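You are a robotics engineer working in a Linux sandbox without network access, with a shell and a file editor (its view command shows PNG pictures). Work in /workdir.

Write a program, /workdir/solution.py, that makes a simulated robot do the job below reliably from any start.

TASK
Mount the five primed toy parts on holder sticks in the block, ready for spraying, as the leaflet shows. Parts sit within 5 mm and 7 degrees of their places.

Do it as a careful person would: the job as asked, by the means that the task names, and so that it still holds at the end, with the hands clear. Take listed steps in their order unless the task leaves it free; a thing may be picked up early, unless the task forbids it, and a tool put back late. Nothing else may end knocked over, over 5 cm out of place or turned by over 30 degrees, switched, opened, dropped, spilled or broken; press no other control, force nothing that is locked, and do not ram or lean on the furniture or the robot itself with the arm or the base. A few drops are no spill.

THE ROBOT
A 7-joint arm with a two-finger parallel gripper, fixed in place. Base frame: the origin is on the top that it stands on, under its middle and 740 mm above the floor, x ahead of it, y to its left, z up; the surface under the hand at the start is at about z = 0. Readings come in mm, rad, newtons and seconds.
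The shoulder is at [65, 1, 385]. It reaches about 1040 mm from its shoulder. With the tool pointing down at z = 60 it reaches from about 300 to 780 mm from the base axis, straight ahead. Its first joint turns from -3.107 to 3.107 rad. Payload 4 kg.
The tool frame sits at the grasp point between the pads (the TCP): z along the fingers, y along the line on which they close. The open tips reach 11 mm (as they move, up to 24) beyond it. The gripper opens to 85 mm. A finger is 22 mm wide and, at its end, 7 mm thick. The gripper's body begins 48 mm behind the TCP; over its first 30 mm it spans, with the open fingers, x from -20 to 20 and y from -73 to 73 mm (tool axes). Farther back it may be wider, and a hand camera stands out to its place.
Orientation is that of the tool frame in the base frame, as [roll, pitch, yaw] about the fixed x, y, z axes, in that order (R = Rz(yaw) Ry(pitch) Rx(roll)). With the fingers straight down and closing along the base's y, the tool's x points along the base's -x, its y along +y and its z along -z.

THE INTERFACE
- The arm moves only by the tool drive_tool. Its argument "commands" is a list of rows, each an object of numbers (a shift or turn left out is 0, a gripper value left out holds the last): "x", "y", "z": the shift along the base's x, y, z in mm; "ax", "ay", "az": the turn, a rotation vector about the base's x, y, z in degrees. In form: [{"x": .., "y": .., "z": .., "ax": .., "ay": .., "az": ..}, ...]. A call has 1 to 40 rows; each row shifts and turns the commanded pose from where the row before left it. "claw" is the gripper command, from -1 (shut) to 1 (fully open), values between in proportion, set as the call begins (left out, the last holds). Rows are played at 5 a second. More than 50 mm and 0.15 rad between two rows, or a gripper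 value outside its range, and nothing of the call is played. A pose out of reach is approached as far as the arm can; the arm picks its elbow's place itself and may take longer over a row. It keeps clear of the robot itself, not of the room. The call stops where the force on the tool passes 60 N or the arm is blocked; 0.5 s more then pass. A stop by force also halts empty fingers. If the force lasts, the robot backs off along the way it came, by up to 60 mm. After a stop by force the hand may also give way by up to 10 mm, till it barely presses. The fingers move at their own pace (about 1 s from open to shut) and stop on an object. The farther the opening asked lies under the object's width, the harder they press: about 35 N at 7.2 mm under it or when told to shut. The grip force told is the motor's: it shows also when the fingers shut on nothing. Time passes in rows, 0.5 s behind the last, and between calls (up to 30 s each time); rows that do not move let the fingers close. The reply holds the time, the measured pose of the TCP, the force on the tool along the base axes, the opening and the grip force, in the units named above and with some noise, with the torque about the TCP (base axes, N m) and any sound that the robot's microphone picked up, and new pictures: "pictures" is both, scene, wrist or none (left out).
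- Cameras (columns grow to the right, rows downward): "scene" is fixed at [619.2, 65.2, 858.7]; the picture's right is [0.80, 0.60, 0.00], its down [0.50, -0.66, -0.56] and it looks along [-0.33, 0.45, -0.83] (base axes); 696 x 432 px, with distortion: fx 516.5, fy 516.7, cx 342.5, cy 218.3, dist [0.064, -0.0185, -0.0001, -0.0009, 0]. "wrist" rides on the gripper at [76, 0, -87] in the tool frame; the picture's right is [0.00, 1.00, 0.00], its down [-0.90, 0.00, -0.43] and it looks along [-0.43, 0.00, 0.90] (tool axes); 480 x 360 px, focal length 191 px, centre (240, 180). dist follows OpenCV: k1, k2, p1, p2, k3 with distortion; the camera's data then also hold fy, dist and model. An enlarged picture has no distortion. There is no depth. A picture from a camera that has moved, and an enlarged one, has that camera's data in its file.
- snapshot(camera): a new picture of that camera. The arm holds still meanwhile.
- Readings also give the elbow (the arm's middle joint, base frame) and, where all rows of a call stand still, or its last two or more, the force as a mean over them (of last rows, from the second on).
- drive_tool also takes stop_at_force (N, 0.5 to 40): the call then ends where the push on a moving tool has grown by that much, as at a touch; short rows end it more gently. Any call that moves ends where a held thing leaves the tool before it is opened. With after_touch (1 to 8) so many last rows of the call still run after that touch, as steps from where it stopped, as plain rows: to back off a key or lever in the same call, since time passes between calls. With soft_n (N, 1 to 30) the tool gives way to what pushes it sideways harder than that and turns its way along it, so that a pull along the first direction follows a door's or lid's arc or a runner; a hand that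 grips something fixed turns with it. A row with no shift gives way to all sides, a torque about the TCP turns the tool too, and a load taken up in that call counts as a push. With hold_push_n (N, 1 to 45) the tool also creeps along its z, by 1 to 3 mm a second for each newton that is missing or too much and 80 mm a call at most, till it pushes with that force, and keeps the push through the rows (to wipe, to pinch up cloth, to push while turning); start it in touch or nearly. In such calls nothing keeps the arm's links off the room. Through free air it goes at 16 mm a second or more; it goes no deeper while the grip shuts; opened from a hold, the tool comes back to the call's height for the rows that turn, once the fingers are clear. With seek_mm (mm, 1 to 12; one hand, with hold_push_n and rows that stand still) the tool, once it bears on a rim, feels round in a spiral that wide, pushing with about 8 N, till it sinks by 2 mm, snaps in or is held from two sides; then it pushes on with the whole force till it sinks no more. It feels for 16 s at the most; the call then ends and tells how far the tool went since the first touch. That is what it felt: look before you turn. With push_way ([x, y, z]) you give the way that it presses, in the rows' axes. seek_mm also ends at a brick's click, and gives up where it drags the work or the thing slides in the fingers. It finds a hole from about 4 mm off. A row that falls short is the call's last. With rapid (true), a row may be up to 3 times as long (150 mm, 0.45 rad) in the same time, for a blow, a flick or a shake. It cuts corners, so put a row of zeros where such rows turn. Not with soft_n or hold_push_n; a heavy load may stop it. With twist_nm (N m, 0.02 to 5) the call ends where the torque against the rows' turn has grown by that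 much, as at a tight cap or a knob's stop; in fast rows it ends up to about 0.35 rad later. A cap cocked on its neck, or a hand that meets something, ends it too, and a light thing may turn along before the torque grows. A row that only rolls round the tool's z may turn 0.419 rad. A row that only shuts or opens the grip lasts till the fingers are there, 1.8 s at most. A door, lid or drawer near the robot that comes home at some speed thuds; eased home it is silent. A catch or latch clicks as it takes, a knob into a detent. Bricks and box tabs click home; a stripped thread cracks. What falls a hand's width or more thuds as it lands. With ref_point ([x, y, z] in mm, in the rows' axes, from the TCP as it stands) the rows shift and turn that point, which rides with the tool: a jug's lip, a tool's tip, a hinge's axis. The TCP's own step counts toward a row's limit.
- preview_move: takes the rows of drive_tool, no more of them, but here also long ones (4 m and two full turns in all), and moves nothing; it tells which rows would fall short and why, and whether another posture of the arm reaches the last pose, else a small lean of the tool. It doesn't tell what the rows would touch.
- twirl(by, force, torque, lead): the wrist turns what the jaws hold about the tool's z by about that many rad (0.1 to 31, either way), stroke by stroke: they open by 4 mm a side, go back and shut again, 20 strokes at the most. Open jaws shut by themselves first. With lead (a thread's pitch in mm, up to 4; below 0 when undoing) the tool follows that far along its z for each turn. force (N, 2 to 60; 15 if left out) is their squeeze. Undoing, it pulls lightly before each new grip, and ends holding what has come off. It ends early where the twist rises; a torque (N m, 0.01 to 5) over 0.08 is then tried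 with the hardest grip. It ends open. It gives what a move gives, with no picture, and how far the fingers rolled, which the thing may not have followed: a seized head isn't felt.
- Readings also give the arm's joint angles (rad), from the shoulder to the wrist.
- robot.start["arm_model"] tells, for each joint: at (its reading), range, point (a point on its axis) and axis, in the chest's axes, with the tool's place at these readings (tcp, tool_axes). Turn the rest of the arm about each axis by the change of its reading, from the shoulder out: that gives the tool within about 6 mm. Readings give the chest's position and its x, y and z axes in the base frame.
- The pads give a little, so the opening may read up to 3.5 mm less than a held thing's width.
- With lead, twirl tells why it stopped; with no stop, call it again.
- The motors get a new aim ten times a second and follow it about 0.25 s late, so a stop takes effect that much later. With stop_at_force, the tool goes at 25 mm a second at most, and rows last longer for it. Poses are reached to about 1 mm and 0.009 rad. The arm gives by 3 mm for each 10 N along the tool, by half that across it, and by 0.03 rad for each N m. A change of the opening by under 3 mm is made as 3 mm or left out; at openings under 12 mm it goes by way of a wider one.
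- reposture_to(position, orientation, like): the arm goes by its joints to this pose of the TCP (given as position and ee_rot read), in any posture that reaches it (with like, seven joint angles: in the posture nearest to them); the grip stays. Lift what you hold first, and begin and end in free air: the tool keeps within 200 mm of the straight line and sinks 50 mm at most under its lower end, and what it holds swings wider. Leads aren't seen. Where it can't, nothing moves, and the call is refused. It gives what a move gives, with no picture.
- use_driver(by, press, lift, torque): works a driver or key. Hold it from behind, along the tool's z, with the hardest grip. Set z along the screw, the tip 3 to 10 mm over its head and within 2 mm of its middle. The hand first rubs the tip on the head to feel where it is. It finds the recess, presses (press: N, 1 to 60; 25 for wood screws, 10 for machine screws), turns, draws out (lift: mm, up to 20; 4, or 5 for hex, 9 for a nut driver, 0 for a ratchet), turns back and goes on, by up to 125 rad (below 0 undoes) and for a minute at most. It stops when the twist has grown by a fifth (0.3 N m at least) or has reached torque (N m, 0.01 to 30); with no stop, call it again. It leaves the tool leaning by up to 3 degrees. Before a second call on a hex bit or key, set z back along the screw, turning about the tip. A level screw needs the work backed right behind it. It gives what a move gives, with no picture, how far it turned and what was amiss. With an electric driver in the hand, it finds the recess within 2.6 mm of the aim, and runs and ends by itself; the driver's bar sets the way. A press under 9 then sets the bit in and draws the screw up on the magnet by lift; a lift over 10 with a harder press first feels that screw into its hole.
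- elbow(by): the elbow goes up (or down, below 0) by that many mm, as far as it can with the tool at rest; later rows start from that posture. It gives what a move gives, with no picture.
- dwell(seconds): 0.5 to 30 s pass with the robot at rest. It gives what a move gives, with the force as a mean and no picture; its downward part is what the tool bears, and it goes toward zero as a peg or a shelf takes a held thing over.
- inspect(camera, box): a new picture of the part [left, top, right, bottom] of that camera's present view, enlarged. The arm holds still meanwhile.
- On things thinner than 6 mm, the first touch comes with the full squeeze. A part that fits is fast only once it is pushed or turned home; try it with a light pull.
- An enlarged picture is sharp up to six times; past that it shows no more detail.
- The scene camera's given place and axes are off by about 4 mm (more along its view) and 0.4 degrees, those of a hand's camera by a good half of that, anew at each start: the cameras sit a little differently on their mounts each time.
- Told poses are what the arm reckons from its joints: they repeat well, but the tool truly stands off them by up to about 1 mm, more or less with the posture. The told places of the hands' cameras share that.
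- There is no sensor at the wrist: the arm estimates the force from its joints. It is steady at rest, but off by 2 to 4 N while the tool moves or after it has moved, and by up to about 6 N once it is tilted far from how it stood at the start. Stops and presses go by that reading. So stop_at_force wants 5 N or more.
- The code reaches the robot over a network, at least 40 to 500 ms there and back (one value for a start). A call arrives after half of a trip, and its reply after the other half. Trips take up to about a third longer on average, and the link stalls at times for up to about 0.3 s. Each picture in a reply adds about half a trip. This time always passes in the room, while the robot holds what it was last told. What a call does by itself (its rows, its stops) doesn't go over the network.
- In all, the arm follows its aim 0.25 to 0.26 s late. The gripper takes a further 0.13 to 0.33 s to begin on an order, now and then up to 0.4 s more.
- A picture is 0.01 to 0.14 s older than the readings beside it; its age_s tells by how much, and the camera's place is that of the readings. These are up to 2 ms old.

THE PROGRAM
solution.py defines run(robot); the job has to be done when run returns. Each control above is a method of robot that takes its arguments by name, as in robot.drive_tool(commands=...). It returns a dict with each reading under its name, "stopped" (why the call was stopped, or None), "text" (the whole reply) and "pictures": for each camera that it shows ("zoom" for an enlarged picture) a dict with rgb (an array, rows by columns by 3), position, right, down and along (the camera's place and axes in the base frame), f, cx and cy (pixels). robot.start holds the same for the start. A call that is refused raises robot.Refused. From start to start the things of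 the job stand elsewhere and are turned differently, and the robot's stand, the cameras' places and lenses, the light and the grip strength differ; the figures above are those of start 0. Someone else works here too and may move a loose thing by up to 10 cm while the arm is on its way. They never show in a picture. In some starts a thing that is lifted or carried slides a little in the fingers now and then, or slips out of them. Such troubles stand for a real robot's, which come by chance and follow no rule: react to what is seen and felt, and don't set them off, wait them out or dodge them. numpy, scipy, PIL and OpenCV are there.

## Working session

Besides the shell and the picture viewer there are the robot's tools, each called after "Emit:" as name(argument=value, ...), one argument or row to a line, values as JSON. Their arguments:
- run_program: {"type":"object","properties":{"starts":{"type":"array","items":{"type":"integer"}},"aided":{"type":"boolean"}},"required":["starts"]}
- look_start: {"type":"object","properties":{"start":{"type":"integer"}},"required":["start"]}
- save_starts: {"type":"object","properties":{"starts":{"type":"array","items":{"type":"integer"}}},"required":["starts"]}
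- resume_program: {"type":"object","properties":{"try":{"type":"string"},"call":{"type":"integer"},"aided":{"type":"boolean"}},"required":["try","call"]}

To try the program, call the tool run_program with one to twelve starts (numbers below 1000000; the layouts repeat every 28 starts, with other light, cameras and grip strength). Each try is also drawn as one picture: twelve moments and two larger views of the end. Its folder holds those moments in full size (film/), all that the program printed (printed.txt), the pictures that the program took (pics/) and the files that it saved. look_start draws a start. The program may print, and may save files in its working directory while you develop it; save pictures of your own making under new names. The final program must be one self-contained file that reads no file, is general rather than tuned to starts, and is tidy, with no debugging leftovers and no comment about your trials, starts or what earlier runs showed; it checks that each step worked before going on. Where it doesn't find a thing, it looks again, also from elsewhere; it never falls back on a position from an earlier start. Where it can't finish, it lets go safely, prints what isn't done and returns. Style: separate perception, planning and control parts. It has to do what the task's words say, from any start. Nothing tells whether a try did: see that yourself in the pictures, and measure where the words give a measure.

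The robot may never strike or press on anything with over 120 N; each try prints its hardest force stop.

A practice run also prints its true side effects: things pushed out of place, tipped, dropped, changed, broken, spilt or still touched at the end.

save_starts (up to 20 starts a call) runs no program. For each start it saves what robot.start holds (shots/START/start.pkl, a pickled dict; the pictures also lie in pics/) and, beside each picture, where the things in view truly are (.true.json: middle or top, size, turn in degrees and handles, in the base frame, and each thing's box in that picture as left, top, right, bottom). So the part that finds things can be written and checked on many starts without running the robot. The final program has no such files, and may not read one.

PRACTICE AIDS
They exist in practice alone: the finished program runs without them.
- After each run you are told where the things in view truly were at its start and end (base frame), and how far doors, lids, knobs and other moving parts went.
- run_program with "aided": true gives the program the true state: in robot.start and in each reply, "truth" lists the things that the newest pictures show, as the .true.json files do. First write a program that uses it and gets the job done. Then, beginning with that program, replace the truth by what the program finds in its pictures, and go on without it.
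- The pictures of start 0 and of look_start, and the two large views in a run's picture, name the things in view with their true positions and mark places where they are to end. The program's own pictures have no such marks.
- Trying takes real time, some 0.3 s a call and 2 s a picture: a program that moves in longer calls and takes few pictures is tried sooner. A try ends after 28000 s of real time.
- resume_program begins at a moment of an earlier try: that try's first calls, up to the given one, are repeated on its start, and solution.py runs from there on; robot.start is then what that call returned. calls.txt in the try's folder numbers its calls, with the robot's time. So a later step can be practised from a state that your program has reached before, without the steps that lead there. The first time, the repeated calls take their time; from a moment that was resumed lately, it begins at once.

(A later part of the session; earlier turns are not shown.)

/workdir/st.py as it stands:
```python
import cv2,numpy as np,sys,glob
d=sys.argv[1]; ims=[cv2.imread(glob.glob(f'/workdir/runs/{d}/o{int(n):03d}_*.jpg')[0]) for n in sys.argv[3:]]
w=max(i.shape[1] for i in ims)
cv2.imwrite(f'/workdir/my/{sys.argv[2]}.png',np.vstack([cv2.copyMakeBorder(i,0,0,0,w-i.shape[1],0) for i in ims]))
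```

```bash
cd /workdir; grep -nE "PRINT|NUDGE|set_down|push False|stopped|blocked|DOUBT|UNSET|gone\? True|fetch|find_block|mount " runs/037_start139/log.txt | cut -c1-150 | head -120
```

```text
8:   73     find_block block@[598.3 -14.6  52. ]t0.0m0.41s2.0  o003_find_block
53:  405 fetch long @[ 444.  -113.4   28.2]t89.6m0.39s3.7 open 26.0 due True held [56.  0. 55.] [-0.82 -0.   -0.58]
61:  432 mount 0 
74:  468 fetch long @[379.1 -45.7  28.3]t98.1m0.34s4.0 open 26.0 due True held [59. -0. 54.] [-0.85  0.   -0.53]
83:  487 mount 1 
92:  509   push False foot-seat [ 0.8  0.6 21.9] F [-0.5, 1.8, 9.2]
100:  528 fetch long @[ 515.  -184.6   19.5]t87.9m0.45s3.3 open 26.0 due True held [50. -0. 64.] [-0.8 -0.  -0.6]
104:  536     gone? True long @[ 515.  -184.6   19.5]t87.9m0.45s3.3 [[0.23, 1.0], [0.16, 0.34]] o052_gone
105:  536 PRINT Trouble: a long stick isn't where it was
130:  591    #145 drive_tool t316 [531.3, -178.2, 42.1] open 0.0 F [1.1, 0.7, -2.6] stopped in row 13: the force on the tool changed by as much as was
131:  593 NUDGE [ 542. -191.   38.] [-0.  0. -1.] [-21.  22.  -0.]
155:  633    #163 drive_tool t344 [549.7, -160.0, 39.8] open 0.0 F [1.7, 0.5, -0.5] stopped in row 13: the force on the tool changed by as much as was
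156:  634 NUDGE [ 560. -172.   38.] [-0.  0. -1.] [-21.  22.  -0.]
180:  662    #181 drive_tool t372 [527.3, -184.9, 41.0] open 0.0 F [0.2, -1.9, -1.0] stopped in row 11: the force on the tool changed by as much as wa
181:  664 NUDGE [ 536. -195.   40.] [-0.41 -0.41 -0.82] [-22.  22.  -0.]
204:  695     gone? True short@[ 506.4 -119.1   30.6]t99.1m0.34s3.9 [[0.24, 1.0], [0.0, 0.0]] o104_gone
205:  695     gone? True long @[ 513.6 -181.7   15.2]t89.5m0.42s3.3 [[0.19, 1.0], [0.0, 0.0]] o105_gone
206:  695 PRINT Trouble: a short stick isn't where it was
231:  725    #213 drive_tool t425 [530.1, -176.8, 41.8] open 0.0 F [0.7, 0.3, -1.0] stopped in row 15: the force on the tool changed by as much as was
232:  727 NUDGE [ 542. -189.   38.] [-0.  0. -1.] [-22.  22.  -0.]
254:  826 fetch short@[ 506.3 -118.9   30.1]t98.0m0.32s3.9 open 26.0 due False held [32. -0. 30.] [-0.93 -0.   -0.37]
260:  857 fetch short@[ 504.9 -118.2   25. ]t90.0m0.48s1.5 open 26.0 due False held [19.  0. 42.] [-0.77 -0.   -0.64]
267:  874 set_down 
293:  916 fetch long @[ 493.2 -158.    21.2]t85.5m0.43s3.5 open 26.0 due True held [56.  0. 69.] [-0.77 -0.   -0.64]
300:  934 mount 2 
308:  958   push False foot-seat [ 1.4 -1.1 21.2] F [0.7, 0.5, 10.2]
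316:  982 fetch short@[437.5 -50.2  25.2]t90.0m0.33s4.0 open 26.0 due True held [29. -0. 35.] [-0.87  0.   -0.5 ]
323: 1005 mount 0 
331: 1028   push False foot-seat [ 0.7  0.6 19. ] F [-2.5, 1.0, 13.4]
339: 1049 fetch short@[628.2 111.7  19. ]t85.2m0.40s4.5 open 26.0 due True held [30.  0. 46.] [-0.82 -0.   -0.57]
347: 1063 mount 1 
353: 1081   push False foot-seat [ 0.9 -0.7 20.6] F [-0.3, 0.7, 7.6]
356: 1089   push False foot-seat [ 0.4  1.3 20.3] F [-0.8, 0.3, 7.0]
359: 1097   push False foot-seat [ 0.3 -1.7 20.2] F [-0.2, 1.2, 8.6]
360: 1099 PRINT Trouble: the short stick doesn't go onto its seat
381: 1119 mount 1 
392: 1145 fetch body@[584.7 209.2  27.9]t0.3m0.58s4.0 open 53.875 due True held [ 3.  0. 29.] [-0.17 -0.   -0.99]
399: 1165   DOUBT
406: 1181 mount 0 
409: 1200   DOUBT
415: 1220 mount 0 
418: 1240   DOUBT
424: 1259 mount 0 
435: 1310 fetch body@[715.5  42.2  29.6]t0.5m0.48s3.8 open 53.875 due True held [ 6.  0. 28.] [-0.35 -0.   -0.94]
442: 1330 mount 1 
445: 1344   DOUBT
451: 1362 mount 1 
456: 1391   DOUBT
464: 1407 mount 1 
467: 1421   DOUBT
474: 1436 set_down 
497: 1474 fetch body@[575.8 163.3  28.6]t0.5m0.59s4.2 open 53.875 due True held [ 6.  0. 29.] [-0.35 -0.   -0.94]
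504: 1492 mount 1 
507: 1509   DOUBT
512: 1528 mount 1 
517: 1557   DOUBT
523: 1573 mount 1 
532: 1640   DOUBT
540: 1657 set_down 
543: 1673   DOUBT
564: 1693 fetch body@[573.5 160.   28.8]t0.5m0.61s4.2 open 53.875 due True held [ 6.  0. 29.] [-0.35 -0.   -0.94]
571: 1708 mount 1 
576: 1734   DOUBT
581: 1756 mount 1 
584: 1778   DOUBT
591: 1795 mount 1 
594: 1813   DOUBT
599: 1835 set_down 
622: 1874 fetch body@[575.  164.9  28.7]t0.3m0.56s4.1 open 53.875 due True held [ 6.  0. 29.] [-0.35 -0.   -0.94]
629: 1891 mount 1 
632: 1910   DOUBT
638: 1934 mount 1 
641: 1954   DOUBT
646: 1974 mount 1 
649: 1995   DOUBT
656: 2017 set_down 
679: 2066 fetch body@[574.6 161.8  28.8]t0.4m0.58s4.2 open 53.875 due True held [ 6.  0. 29.] [-0.35 -0.   -0.94]
686: 2085 mount 1 
689: 2102   DOUBT
696: 2125 mount 1 
707: 2188 fetch head@[726.3 181.6  28. ]t0.6m0.60s4.0 open 58.0 due True held [-3. -0. 27.] [ 0.18  0.01 -0.98]
714: 2204 mount 0 
725: 2237 fetch head@[706.7 263.8  27.1]t0.2m0.63s3.6 open 58.0 due True held [-3. -0. 28.] [ 0.17  0.   -0.99]
732: 2257 mount 1 
736: 2272 mount 1 
748: 2319 fetch head@[911.8 288.1  19.2]t107.2m0.47s2.0 open 58.0 due True held [-6.  0. -4.] [0.39 0.   0.92]
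751: 2323     gone? True head@[911.8 288.1  19.2]t107.2m0.47s2.0 [[0.21, 0.97], [0.14, 0.22]] o354_gone
752: 2323 PRINT Trouble: a head isn't where it was
769: 2334 fetch head@[911.8 288.1  19.2]t107.4m0.51s2.0 open 58.0 due True held [ 8. -4. -2.] [-0.51  0.25  0.82]
776: 2353 set_down 
797: 2404 fetch head@[564.7 170.   31.8]t114.0m0.56s5.5 open 58.0 due True held [16. -0.  8.] [-1.    0.    0.07]
804: 2431 mount 2 
831: 2480 PRINT All five parts are mounted.
```

```bash
cd /workdir; sed -n 1,16p runs/037_start139/log.txt | cut -c1-330;  sed -n 44,82p runs/037_start139/log.txt | cut -c1-260; sed -n 392,446p runs/037_start139/log.txt | cut -c1-240
```

```text
    0 survey
    0 get_bearings
    6     find_board board@[602.6  44.2  10. ]t0.2m0.69s1.0  o001_find_board
   12   travel cost 0.8 tilt 12 [ 0.27  0.44 -0.01  1.47  0.22  1.14 -1.16]
   15   travel cost 0.1 tilt 27 [ 0.2   0.51  0.02  1.32  0.44  1.07 -1.14]
   17   travel cost 0.2 tilt 2 [ 0.36  0.36 -0.02  1.36 -0.03  1.44 -1.17]
   70     find_leaflet leafl@[407.7 157.4   6.2]t0.5m0.72s2.1  o002_find_leaflet
   73     find_block block@[598.3 -14.6  52. ]t0.0m0.41s2.0  o003_find_block
   81   travel cost 0.3 tilt 12 [ 0.14  0.65 -0.02  1.78  0.33  0.61 -1.22]
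   85   travel cost 0.4 tilt 17 [ 0.18  0.84 -0.01  1.18  0.28  1.29  0.92]
   91   travel cost 0.7 tilt 17 [-0.16  0.49 -0.03  1.89 -0.26  0.51 -2.44]
   92     joint block@[592.7 -11.8  52. ]t0.0m0.65s3.0 d[-0.1 -0.1  0. ]0.0 | wrist d[ 0.6 -0.1  0. ]0.1 o004_joint
   93     joint block@[592.6 -11.8  52. ]t0.0m0.65s3.0 d[-0.  0.  0.]0.0 | wrist d[ 0.5 -0.1 -0. ]0.1 o005_joint
   95     joint block@[592.6 -11.8  52. ]t0.0m0.69s1.0 d[0. 0. 0.]0.0 | scene d[ 0.1  0.  -1.1]0.1 o006_joint
   96     joint block@[592.6 -11.8  52. ]t0.0m0.58s2.0 d[0. 0. 0.]0.0 | board@[602.5  49.4  12. ]t0.0m0.70s1.2 d[-3.  -0.8  0. ]0.1 | scene d[ 1.3  0.8 -2.4]0.1 o007_joint
   97    #22 drive_tool t67 [559.5, -27.4, 234.3] open 85.1 F [1.4, 2.5, -0.7]  
  369     follow head@[911.2 286.9  19.7]t109.3m0.42s2.0 moved [-0.6 -1.5  1.4] 0.6deg per view [[0.0, 0.0], [0.0, 0.0], [0.0, 0.0], [0.0, 0.0], [0.37, 1.0], [0.47, 1.0]] o024_follow
  382     stick [415. -77.  23.] long @[440.6 -54.3  19.1]t88.2m0.29s3.7 short@[440.1 -54.9  20. ]t89.2m0.35s4.0 bonus -0.18
  399     stick [ 489. -207.   23.] long @[ 515.  -184.6   19.5]t87.9m0.45s3.3 short@[ 515.4 -184.3   19.5]t88.8m0.39s3.2 bonus 0.01
  399     racked long @[379.1 -45.7  28.3]t98.1m0.34s4.0 -> same
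  399     racked short@[ 506.6 -120.7   29.4]t100.0m0.31s3.8 -> same
  400     racked long @[ 444.  -113.4   28.2]t89.6m0.39s3.7 -> same
  400     racked short@[440.1 -54.9  20. ]t89.2m0.35s4.0 -> same
  400     racked long @[ 515.  -184.6   19.5]t87.9m0.45s3.3 -> same
  400   stock ['long @[379.1 -45.7  28.3]t98.1m0.34s4.0', 'short@[ 506.6 -120.7   29.4]t100.0m0.31s3.8', 'long @[ 444.  -113.4   28.2]t89.6m0.39s3.7', 'head@[727.2 180.8  28.8]t0.5m0.47s5.0', 'head@[706.7 262.3  28.8]t0.5m0.55s4.0', 'body@[716.3  42.4  29.4]t1
  405 fetch long @[ 444.  -113.4   28.2]t89.6m0.39s3.7 open 26.0 due True held [56.  0. 55.] [-0.82 -0.   -0.58]
  413    #42 drive_tool t164 [642.9, 292.4, 333.9] open 26.1 F [1.0, -0.2, -1.5]  
  419   travel cost 1.1 tilt 35 [-0.76  0.85 -0.01  2.18  1.68 -0.61 -0.18]
  420     gone? False short@[ 506.6 -120.7   29.4]t100.0m0.31s3.8 [[0.11, 0.73], [0.26, 1.0]] o026_gone
  422     follow long @[ 443.9 -112.7   27.3]t89.6m0.53s1.6 moved [-0.1  0.7 -0.9] 0.2deg per view [[0.48, 1.0], [0.61, 0.64]] o027_follow
  422     racked long @[ 443.9 -112.7   27.3]t89.6m0.53s1.6 -> long @[ 444.6 -111.4   25. ]t90.0m0.45s1.6
  426    #54 drive_tool t182 [442.9, -113.9, 38.9] open 7.6 F [1.0, 2.6, -1.9]  
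  432     find_held long @[ 445.  -111.    92.1]t90.3m0.59s0.7 moved [ 1.  -0.2 -0.5] 0.3deg per view [[0.37, 0.38], [0.84, 0.32]] o028_find_held
  432 mount 0 
  440   travel cost 0.7 tilt 55 [ 0.26  0.9  -0.01  2.06  2.04  0.86  0.21]
  441     gone? False short@[ 506.6 -120.7   29.4]t100.0m0.31s3.8 [[0.0, 0.0], [0.28, 1.0]] o029_gone
  442     gone? False short@[440.1 -54.9  20. ]t89.2m0.35s4.0 [[0.0, 0.0], [0.28, 1.0]] o030_gone
  444     find_held long @[636.8 -67.3 153.1]t0.4m0.73s1.2 moved [-0.5  1.8 -4.1] 0.6deg per view [[0.72, 0.43], [0.74, 0.76]] o031_find_held
  445     joint long @[637.4 -67.9 155.9]t0.4m0.74s1.2 d[ 0.7 -0.6  2.8]0.1 | block@[594.  -11.   52.5]t0.0m0.66s1.1 d[1.2 0.7 0.5]0.1 | scene d[ 0.8 -1.3  0.2]0.0 o032_joint
  449     find_held long @[637.7 -68.8 132.7]t0.4m0.69s1.2 moved [-0.9  0.1 -2.5] 0.1deg per view [[0.63, 0.42], [0.72, 0.77]] o033_find_held
  450     joint long @[637.9 -68.9 134.5]t0.4m0.69s1.2 d[ 0.1 -0.1  1.8]0.0 | block@[593.6 -10.8  52.7]t0.0m0.66s1.0 d[-0.4  0.1  0.2]0.0 | scene d[ 0.3 -1.3  0.2]0.0 o034_joint
  457   push True foot-seat [ 0.7 -0.9  0.9] F [2.0, 1.7, 1.6]
  459     find_held long @[639.1 -69.9 102.2]t1.5m0.63s0.8 moved [ 0.5 -0.  -2. ] 1.8deg per view [[0.64, 0.21], [0.62, 0.58]] o035_find_held
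  462    #75 drive_tool t207 [628.1, -61.8, 109.4] open 36.3 F [1.5, -0.6, -0.8]  
  464     follow long @[638.  -68.1 102.8]t0.5m0.58s1.5 moved [-0.3  0.9  0. ] 0.5deg per view [[0.68, 0.7], [0.5, 0.81]] o036_follow
  464   book long stick 0 True [-0.3  0.9  0. ] 0.5
  468 fetch long @[379.1 -45.7  28.3]t98.1m0.34s4.0 open 26.0 due True held [59. -0. 54.] [-0.85  0.   -0.53]
  469    #79 drive_tool t212 [604.8, -43.5, 109.6] open 25.7 F [3.3, -0.8, -0.4]  
  475   travel cost 1.1 tilt 41 [-0.84  0.91 -0.02  2.35  1.66 -0.68 -0.04]
  476     gone? False short@[ 506.6 -120.7   29.4]t100.0m0.31s3.8 [[0.09, 1.0], [0.26, 1.0]] o037_gone
  476     gone? False short@[440.1 -54.9  20. ]t89.2m0.35s4.0 [[-0.01, 0.78], [0.26, 1.0]] o038_gone
  477     follow long @[378.3 -43.5  27.2]t96.2m0.45s1.4 moved [-0.8  2.2 -1.1] 2.1deg per view [[0.57, 0.9], [0.24, 0.48]] o039_follow
  478     racked long @[378.3 -43.5  27.2]t96.2m0.45s1.4 -> long @[377.5 -43.4  25.1]t90.0m0.44s1.4
  481    #91 drive_tool t230 [376.3, -47.4, 42.6] open 7.6 F [0.8, 3.5, -1.6]  
  486     find_held long @[420.5 -85.8  91.9]t90.1m0.61s0.4 moved [ 0.7  0.6 -0.1] 0.4deg per view [[0.61, 0.38], [0.0, 0.0]] o040_find_held
 1145 fetch body@[584.7 209.2  27.9]t0.3m0.58s4.0 open 53.875 due True held [ 3.  0. 29.] [-0.17 -0.   -0.99]
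 1146    #450 drive_tool t750 [600.7, 91.8, 115.4] open 53.5 F [-0.2, -1.2, -1.0]  
 1148   travel cost 0.3 tilt 10 [ 0.45  1.03 -0.01  1.23  0.16  1.    0.7 ]
 1151     follow body@[584.  207.5  29.5]t0.4m0.55s2.0 moved [-0.7 -1.6  1.6] 0.2deg per view [[0.31, 1.0], [0.79, 1.0]] o199_follow
 1152     identify_part body@[584.2 207.9  29.2]t0.0m0.55s2.0  o200_identify_part
 1155    #460 drive_tool t763 [584.9, 209.7, 41.5] open 39.6 F [1.0, 1.2, 0.1]  
 1165     find_held body@[653.9 136.5  96.5]t0.8m0.47s1.4 moved [-0.5 -0.1  0.6] 0.3deg per view [[0.16, 0.69], [0.77, 0.71]] o201_find_held
 1165   DOUBT
 1165 examine_held
 1172    #466 REFUSED reposture_to it found no way there; nothing moved
 1174    #468 REFUSED reposture_to it found no way there; nothing moved
 1176    #470 REFUSED reposture_to it found no way there; nothing moved
 1178   travel cost 2.3 tilt 110 [0.46 1.35 0.31 1.57 1.23 1.72 2.69]
 1181     find_held body@[ 528.3 -172.3  291.3]t117.0m0.72s1.4 moved [-2.2  1.2 -1. ] 0.2deg per view [[0.53, 0.67], [0.89, 0.73]] o202_find_held
 1181 mount 0 
 1190   travel cost 0.6 tilt 10 [ 0.04  0.9  -0.01  1.22  0.17  1.11  0.94]
 1200     find_held body@[633.  -16.1 164.1]t0.5m0.31s1.4 moved [-0.7 -0.5 -0.4] 0.6deg per view [[0.47, 0.68], [0.15, 0.68]] o203_find_held
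 1200   DOUBT
 1200     joint body@[632.7 -16.1 164. ]t1.1m0.52s1.3 d[-1.  -0.8 -0.5]1.3 | block@[592.1 -14.3  52.6]t0.1m0.63s1.0 d[-0.9 -0.6 -0.4]0.1 | scene d[1.2 0.3 0.3]0.0 | short@[633.4 -16.6  64.7]t0.7m0.59s1.5 d[ 0.7 -1.7  0.9]0.1 o204_joint
 1205 examine_held
 1214    #485 REFUSED reposture_to it found no way there; nothing moved
 1217   travel cost 2.4 tilt 110 [ 0.22  1.33 -0.07  1.56 -1.69 -2.03  0.26]
 1220     find_held body@[ 530.4 -173.5  292.4]t119.7m0.79s1.5 moved [-0.3 -0.1  0.3] 1.0deg per view [[0.63, 0.68], [0.92, 0.84]] o205_find_held
 1220 mount 0 
 1232   travel cost 0.8 tilt 10 [ 0.03  0.94 -0.    1.13  0.11  1.21  0.64]
 1240     find_held body@[631.7 -15.6 164.3]t0.5m0.38s1.3 moved [-1.7  0.6 -0.2] 0.5deg per view [[0.15, 0.7], [0.66, 0.58]] o206_find_held
 1240   DOUBT
 1240     joint body@[632.5 -16.  164. ]t0.2m0.55s1.3 d[-0.9  0.3 -0.5]0.2 | block@[592.1 -13.8  52.3]t0.1m0.65s1.0 d[-0.1  0.5 -0.3]0.0 | scene d[0.9 0.2 0.5]0.0 | short@[633.2 -16.3  64.8]t0.6m0.58s1.5 d[-0.2  0.1  0.1]0.2 o207_joint
 1240 examine_held
 1253    #501 REFUSED reposture_to it found no way there; nothing moved
 1255   travel cost 2.6 tilt 110 [ 0.6   1.37  0.33  1.47 -2.02 -1.78  0.44]
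 1259     find_held body@[ 531.2 -102.2  292.2]t120.0m0.78s1.5 moved [-0.7  0.6  0. ] 0.1deg per view [[0.62, 0.67], [0.91, 0.79]] o208_find_held
 1259 mount 0 
 1270   travel cost 0.8 tilt 10 [0.03 0.94 0.   1.13 0.1  1.21 0.65]
 1276     find_held body@[632.7 -16.7 162.9]t0.8m0.45s1.3 moved [-0.9 -0.4 -1.2] 0.6deg per view [[0.56, 0.64], [0.34, 0.62]] o209_find_held
 1276     joint body@[632.8 -16.2 163.6]t0.3m0.56s1.3 d[0.  0.4 0.7]0.7 | block@[592.1 -14.1  52.1]t0.1m0.65s1.0 d[ 0.  -0.3 -0.2]0.0 | scene d[1.1 0.6 0.5]0.0 | short@[633.2 -16.7  64.7]t0.5m0.58s1.5 d[-0.  -0.4 -0.1]0.1 o210_joint
 1287     find_held body@[632.1 -15.3 135.1]t0.7m0.41s1.2 moved [-1.1  0.2  0.5] 0.5deg per view [[0.19, 0.69], [0.69, 0.55]] o211_find_held
 1287     joint body@[633.  -15.9 134.8]t0.6m0.56s1.3 d[ 0.9 -0.6 -0.4]0.1 | block@[592.2 -14.1  52.2]t0.2m0.67s0.9 d[0.1 0.  0.1]0.0 | scene d[1.1 0.4 0.1]0.0 | short@[633.1 -16.8  64.5]t0.4m0.56s1.1 d[-0.2 -0.1 -0.2]0.2 o212_joint
 1296   push True foot-seat [-0.  -0.3  0.6] F [0.7, 1.5, 0.4]
 1301     find_held body@[632.6 -16.6 110.5]t0.7m0.43s1.2 moved [-0.9  0.5  0.4] 0.4deg per view [[0.26, 0.71], [0.66, 0.5]] o213_find_held
 1306    #524 drive_tool t895 [634.5, -15.0, 122.0] open 64.4 F [0.8, 1.0, 0.0]  
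 1308     follow body@[633.5 -16.3 109.1]t0.2m0.56s2.0 moved [0.  0.6 0. ] 0.2deg per view [[0.82, 1.0], [0.3, 1.0]] o214_follow
 1308   book body 0 True [0.  0.6 0. ] 0.2
 1310 fetch body@[715.5  42.2  29.6]t0.5m0.48s3.8 open 53.875 due True held [ 6.  0. 28.] [-0.35 -0.   -0.94]
 1311    #528 drive_tool t900 [638.6, -12.1, 182.2] open 54.5 F [0.6, 1.0, -1.3]  
 1312   travel cost 0.3 tilt 20 [ 0.22  1.22 -0.02  0.82  0.38  1.22  1.16]
 1315     follow body@[716.5  41.8  29.9]t0.8m0.50s2.0 moved [ 0.9 -0.4  0.2] 0.5deg per view [[0.72, 1.0], [0.28, 1.0]] o215_follow
 1316     identify_part body@[715.7  42.1  29.1]t0.0m0.51s2.0  o216_identify_part
 1320    #540 drive_tool t913 [716.6, 46.5, 40.8] open 39.9 F [1.8, 0.5, -1.2]  
 1330     find_held body@[673.3  83.7  97.2]t0.5m0.50s1.4 moved [-0.3 -0.9  0.5] 0.3deg per view [[0.22, 0.65], [0.75, 0.76]] o217_find_held
 1330 mount 1 
 1335   travel cost 0.6 tilt 20 [0.24 0.84 0.01 1.42 0.36 1.06 0.93]
 1344     find_held body@[576.3  25.6 164.4]t0.2m0.42s1.4 moved [-0.2  0.2  0.4] 0.2deg per view [[0.11, 0.63], [0.67, 0.74]] o218_find_held
 1344   DOUBT
 1344     joint body@[578.3  25.5 164.1]t0.3m0.60s1.3 d[1.9 0.1 0.1]0.1 | block@[592.8 -14.   52.3]t0.2m0.63s0.9 d[0.6 0.2 0.1]0.2 | scene d[ 1.8 -0.2  0.5]0.0 | short@[577.2  24.8  65. ]t0.3m0.65s1.5 d[-0.4  0.3 -0.1]0.3 o219_joint
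```

```bash
cd /workdir; sed -n 360,377p src/2_perception.py; sed -n 402,450p src/2_perception.py; sed -n 16,43p runs/037_start139/log.txt | cut -c1-230; python3 st.py 037_start139 a139 5 7 25 218; cat t26.py
```

```text
def find_board(views):
    """The board is sought where it is in front of the arm and within its reach."""
    places = grid(900, 25)
    places = places[(places[:, 0] > 100) & (abs(np.linalg.norm(places, axis=1) - 560) < 280)]
    guesses = sweep(BOARD, pose_of(UP * BOARD_TOP, all_round(4, 180)), places, views, 12, keep=10)
    best_fit(guesses, views, (25, 15, 8, 4, 2), Play((15, 15, 3), (0.3, 0.3, 10)))
    return max(guesses, key=lambda guess: guess.evidence)


def refound_board(board, views):
    """The board found again within some cm, and not mistaken for the table's edge beside it."""
    poses = board.pose @ pose_of(rotation=yawed(np.radians(np.arange(-4, 5))))
    return best_fit(sweep(BOARD, poses, grid(72, 4), views, 3, keep=4), views, (5, 3, 2))


def tints(spots, views, board):
def apparent_shift(block, view):
    """How far from its place one view alone sees the block."""
    seen = sweep(BLOCK, [block.pose], grid(30, 2), [view], 3)[0]
    fit({seen: Play((5, 5, 5), (0, 0, 2))}, [view], (6, 4, 2, 1))
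    return seen.middle - block.middle


def shift_camera(view, apparent):
    """Moves a view's camera so that what it saw shifted by that much is seen in its place."""
    view.camera.pose = view.camera.pose @ pose_of(-apparent @ view.pose[:3, :3])


def calibrate_hand_camera(block, views):
    """Fits the hand camera's mount, and the block that it returns, to views from several sides. Each of them sees the
    block shifted by as much as the camera is off, and those shifts give the fit its start."""
    camera, shifts = views[0].camera, [apparent_shift(block, view) for view in views] + [np.zeros(3)]
    slopes = [np.c_[np.eye(3)[:, :2], -view.pose[:3, :3]] for view in views] + [0.2 * np.eye(5)[2:]]
    moves = np.linalg.lstsq(np.vstack(slopes), np.concatenate(shifts), rcond=None)[0]
    block, camera.pose = Thing(BLOCK, shifted(block.pose, [*moves[:2], 0])), camera.pose @ pose_of(moves[2:])
    fit({block: ON_THE_LEVEL, camera: HAND_CAMERA_PLAY}, views, (6, 4, 3, 2))
    block = best_fit([block, Thing(BLOCK, block.pose @ HALF_TURN)], views, (2, 1))
    fit({block: ON_THE_LEVEL, camera: HAND_CAMERA_PLAY}, views, (2, 1, 1, 0.7))
    return block


def calibrate_scene_camera(world, wide, close):
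    """Fits the scene camera's mount to a wide view of the board and a close one of the block, whose place is known."""
    shift_camera(close, apparent_shift(world.block, close))
    fit({world.block: FIXED, close.camera: SCENE_CAMERA_PLAY}, [close], (5, 3, 2))
    fit({world.block: FIXED, world.board: Play((2, 2, 0), (0, 0, 0.3)), close.camera: SCENE_CAMERA_PLAY}, [wide, close],
        (8, 5, 3, 2, 1, 1))


def find_leaflet(views, board):
    """The leaflet is a sheet that faces the first view, paler than the board and not darker."""
    def merits(things):
        face = carried(LEAFLET.solid.frame, grid((200, 140), 40) + [0, 148, 0])
        steps = tints(carried(np.array([t.pose for t in things]), face), views, board)
        paper = ((steps[..., 0] > -0.08) & (steps[..., 2] < -0.2)).sum((0, 2))
        return paper / (np.isfinite(steps[..., 0]).sum((0, 2)) + 10) + [t.match for t in things]

    turns = all_round(4)
    turns = turns[turns[:, :, 1] @ unit((board.middle - views[0].eye) * [1, 1, 0]) > 0.1]
    guesses = sweep(LEAFLET, pose_of(board.middle * [1, 1, 0], turns), grid(510, 15), views, 8, keep=200)
    guesses = [guesses[i] for i in np.argsort(-merits(guesses))[:10]]
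    best_fit(guesses, views, (15, 10, 6, 4, 2), LEAFLET_PLAY)
    return guesses[merits(guesses).argmax()]


   97    #22 drive_tool t67 [559.5, -27.4, 234.3] open 85.1 F [1.4, 2.5, -0.7]  
   99   travel cost 0.4 tilt 12 [ 0.29  0.44  0.    1.46  0.21  1.15 -1.16]
  102   board [ 0.7 -1.2  0. ] 0.54 o008_stock.pkl
  143     stick [355. -67.  23.] long @[378.2 -45.   27.9]t98.6m0.32s4.0 short@[378.2 -44.9  28.2]t99.2m0.30s4.0 bonus 0.21
  186     stick [414. -76.  23.] long @[438.5 -52.1  28.7]t93.5m0.24s3.9 short@[438.8 -51.3  25.9]t91.4m0.30s4.0 bonus -0.17
  223     stick [ 483. -142.   23.] long @[ 506.  -120.7   29.4]t101.1m0.27s3.9 short@[ 506.  -120.7   29.7]t101.9m0.35s3.8 bonus -0.20
  253     stick [ 487. -206.   23.] long @[ 514.7 -178.8   29.7]t92.8m0.41s3.3 short@[ 515.  -178.6   29.8]t94.1m0.35s3.2 bonus 0.21
  281     stick [ 424. -133.   23.] long @[ 445.1 -110.6   24.7]t92.6m0.33s3.7 short@[ 451.6 -105.7   29.1]t75.4m0.30s3.9 bonus 0.21
  312     identify_part head@[726.3 181.3  28. ]t0.0m0.61s5.0  o009_identify_part
  328     identify_part head@[706.5 263.1  27.6]t0.0m0.62s4.6  o010_identify_part
  338     identify_part body@[715.9  42.1  28.9]t0.0m0.56s4.8  o011_identify_part
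  348     identify_part body@[584.6 208.3  28.4]t0.0m0.61s5.0  o012_identify_part
  359     identify_part head@[911.8 288.4  18.2]t109.5m0.51s3.0  o013_identify_part
  359     racked long @[378.2 -45.   27.9]t98.6m0.32s4.0 -> same
  359     racked short@[ 506.  -120.7   29.7]t101.9m0.35s3.8 -> same
  359     racked long @[ 514.7 -178.8   29.7]t92.8m0.41s3.3 -> long @[ 512.3 -180.6   25.2]t90.0m0.34s3.3
  359     racked long @[ 445.1 -110.6   24.7]t92.6m0.33s3.7 -> long @[ 444.5 -111.9   25.2]t90.0m0.31s3.7
  360   stock ['long @[378.2 -45.   27.9]t98.6m0.32s4.0', 'short@[ 506.  -120.7   29.7]t101.9m0.35s3.8', 'long @[ 512.3 -180.6   25.2]t90.0m0.34s3.3', 'long @[ 444.5 -111.9   25.2]t90.0m0.31s3.7', 'head@[726.3 181.3  28. ]t0.0m0.6
  363   travel cost 0.3 tilt 27 [ 0.69  0.84  0.03  0.9   0.47  1.37 -1.55]
  366   board [ 0.7 -0.6  0. ] 0.52 o015_stock.pkl
  366     follow long @[379.1 -45.7  28.3]t98.1m0.34s4.0 moved [ 0.9 -0.7  0.4] 0.9deg per view [[0.44, 1.0], [0.22, 1.0], [0.45, 1.0], [0.22, 1.0], [0.0, 0.0], [0.0, 0.0]] o016_follow
  367     follow short@[ 506.6 -120.7   29.4]t100.0m0.31s3.8 moved [ 0.5  0.1 -0.3] 2.6deg per view [[0.41, 1.0], [0.19, 1.0], [0.41, 1.0], [0.22, 0.82], [0.0, 0.0], [0.0, 0.0]] o017_follow
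  367     follow long @[ 516.8 -176.7   27.6]t90.7m0.42s3.5 moved [4.5 3.9 2.4] 0.8deg per view [[0.52, 1.0], [0.24, 1.0], [0.49, 1.0], [0.41, 0.46], [0.0, 0.0], [0.0, 0.0]] o018_follow
  367     follow long @[ 444.  -113.4   28.2]t89.6m0.39s3.7 moved [-0.5 -1.6  3. ] 0.4deg per view [[0.26, 1.0], [0.5, 1.0], [0.34, 1.0], [0.46, 0.71], [0.0, 0.0], [0.0, 0.0]] o019_follow
  368     follow head@[727.2 180.8  28.8]t0.5m0.47s5.0 moved [ 0.9 -0.5  0.8] 0.5deg per view [[0.54, 1.0], [0.0, 0.0], [0.58, 1.0], [0.35, 1.0], [0.56, 1.0], [0.34, 1.0]] o020_follow
  368     follow head@[706.7 262.3  28.8]t0.5m0.55s4.0 moved [ 0.3 -0.8  1.2] 0.5deg per view [[0.65, 0.34], [0.0, 0.0], [0.57, 1.0], [0.57, 0.63], [0.55, 1.0], [0.47, 1.0]] o021_follow
  368     follow body@[716.3  42.4  29.4]t1.5m0.38s4.8 moved [0.4 0.3 0.4] 1.5deg per view [[0.28, 1.0], [0.0, 0.0], [0.26, 1.0], [0.6, 1.0], [0.23, 1.0], [0.59, 0.79]] o022_follow
  368     follow body@[584.6 207.3  29.3]t0.4m0.41s5.0 moved [-0.1 -1.   0.9] 0.4deg per view [[0.23, 1.0], [0.0, 0.0], [0.24, 1.0], [0.66, 1.0], [0.25, 1.0], [0.65, 1.0]] o023_follow
import sys,glob,os,re
from viz import *
class FakeArm:
    pose=np.eye(4)
def load(run):
    d=f'/workdir/runs/{run}'; z=sorted(glob.glob(d+'/pics/*.png'))[2:11]
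    fl=sorted(glob.glob(d+'/o*_find_leaflet.pkl')); st=sorted(glob.glob(d+'/o*_stock.pkl'))
    if not fl or not st or [p.split('_')[-1][:-4] for p in z]!='scene scene wrist wrist wrist zoom zoom zoom zoom'.split(): return
    s=pickle.load(open(st[0],'rb')); w=unpack_world(s['world']); f=pickle.load(open(fl[0],'rb'))
    return [pic(p) for p in z],w,s['views'][0]['cam'][1],s['views'][1]['cam'][1],[[Box(*b) for b in v['blinds']] for v in f['views']]
class FakeEyes:
    def __init__(s,pics,true,err,blinds):
        s.scene,s.wrist=Camera('scene'),Camera('wrist'); s.pics=list(pics); s.true,s.err,s.blinds=true,err,blinds; s.n=0
    def look(s,cam,*a):
        v=View(s.pics[s.n],cam); t0=v.told; v.told=t0@s.true[cam.name]@inverse(s.err[cam.name])
        if cam.name=='wrist':
            fi,re_=hand_boxes(85); v.add_blinds([b.grown(1.5).moved(t0@inverse(HAND_CAMERA)) for b in fi+re_])
        if 1<=s.n<=4: v.blinds=list(s.blinds[s.n-1])
        s.n+=1; return v
FB=sol.find_block; MO=sol.match_of
rng=np.random.default_rng(int(sys.argv[1])); runs=sys.argv[3:] or [r for r in sorted(os.listdir('/workdir/runs')) if r[:3]>='025'][int(sys.argv[1])%2::2]
for run in runs:
    L=load(run)
    if not L: print(run,'skipped'); continue
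    pics,truth,cw,cs,blinds=L; row=[]
    for k in range(int(sys.argv[2])):
        err={'wrist':pose_of(rng.normal(size=3)*[2.5,2.5,3.5],turn(np.radians(rng.normal(size=3)*.28))),'scene':pose_of(rng.normal(size=3)*[4.5,4.5,7],turn(np.radians(rng.normal(size=3)*.45)))}
        j=Job.__new__(Job); j.arm=FakeArm(); j.eyes=FakeEyes(pics,{'wrist':cw,'scene':cs},err,blinds); j.rise_to=lambda h:0; j.look_from=lambda *a:0
        class P: shunned=[]
        j.planner=P(); MS=[]; RB=sol.__dict__.setdefault('RB',sol.refound_board); sol.refound_board=lambda b,v:(lambda r:(MS.append(round(r.match,2)),r)[1])(RB(b,v)); sol.find_leaflet=lambda *a:truth.leaflet; INFO=[]
        def fbo(views):
            b=best_fit([Thing(BOARD,shifted(truth.board.pose,[3,3,0]))],views,(25,15,8,4,2),Play((15,15,3),(0.3,0.3,10))); b.match=.6; return b
        sol.find_board=fbo
        def fb(*a):
            r=FB(*a); INFO.append('found %.1f/%.0f'%(np.linalg.norm(r.middle-truth.block.middle),degrees_between(r.pose[:3,0],truth.block.pose[:3,0]))); return r
        sol.find_block=fb
        def mo(t,v,*a,**k):
            r=MO(t,v,*a,**k)
            if len(v)==1 and not a and t is j.world.block: INFO.append('%.2f'%r[0])
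            return r
        sol.match_of=mo; j.world=World(None)
        try:
            j.get_bearings(); w=j.world
            e=lambda a,b:(np.linalg.norm(a.middle-b.middle),degrees_between(a.pose[:3,0],b.pose[:3,0]))
            sc=err['scene']; p=truth.block.middle+[[0,0,0],[0,0,100],[200,0,0],[0,200,0]]
            l0=View(pics[0],Camera('scene',cs)); l1=View(pics[0],j.eyes.scene); l1.told=l0.told@cs@inverse(sc)
            px=np.linalg.norm(l0.project(p)-l1.project(p),axis=1)*l0.pixel_size(p)
            bo=e(w.board,truth.board); bo=(bo[0],min(bo[1],180-bo[1]))
            row.append('bl%.1f/%.0f bo%.1f/%.1f lf%.0f/%.0f sc%.1f'%(*e(w.block,truth.block),*bo,*e(w.leaflet,truth.leaflet),px.max()))
        except Trouble as t: row.append('TROUBLE '+' '.join(INFO)+' scene err '+str(place_of(err['scene']).round(0))+' bo %.1f bl %.1f'%(np.linalg.norm(j.world.board.middle-truth.board.middle),np.linalg.norm(j.world.block.middle-truth.block.middle)))
        except IndexError: row.append('RELOOK')
    import re
    bad=[r for r in row if r[0]!='b' or max(float(x) for x in re.findall(r'(?:bl|bo|sc)([0-9.]+)',r))>3]
    print(run,len(row)-len(bad),'ok',MS,' | '.join(bad),flush=True)
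```

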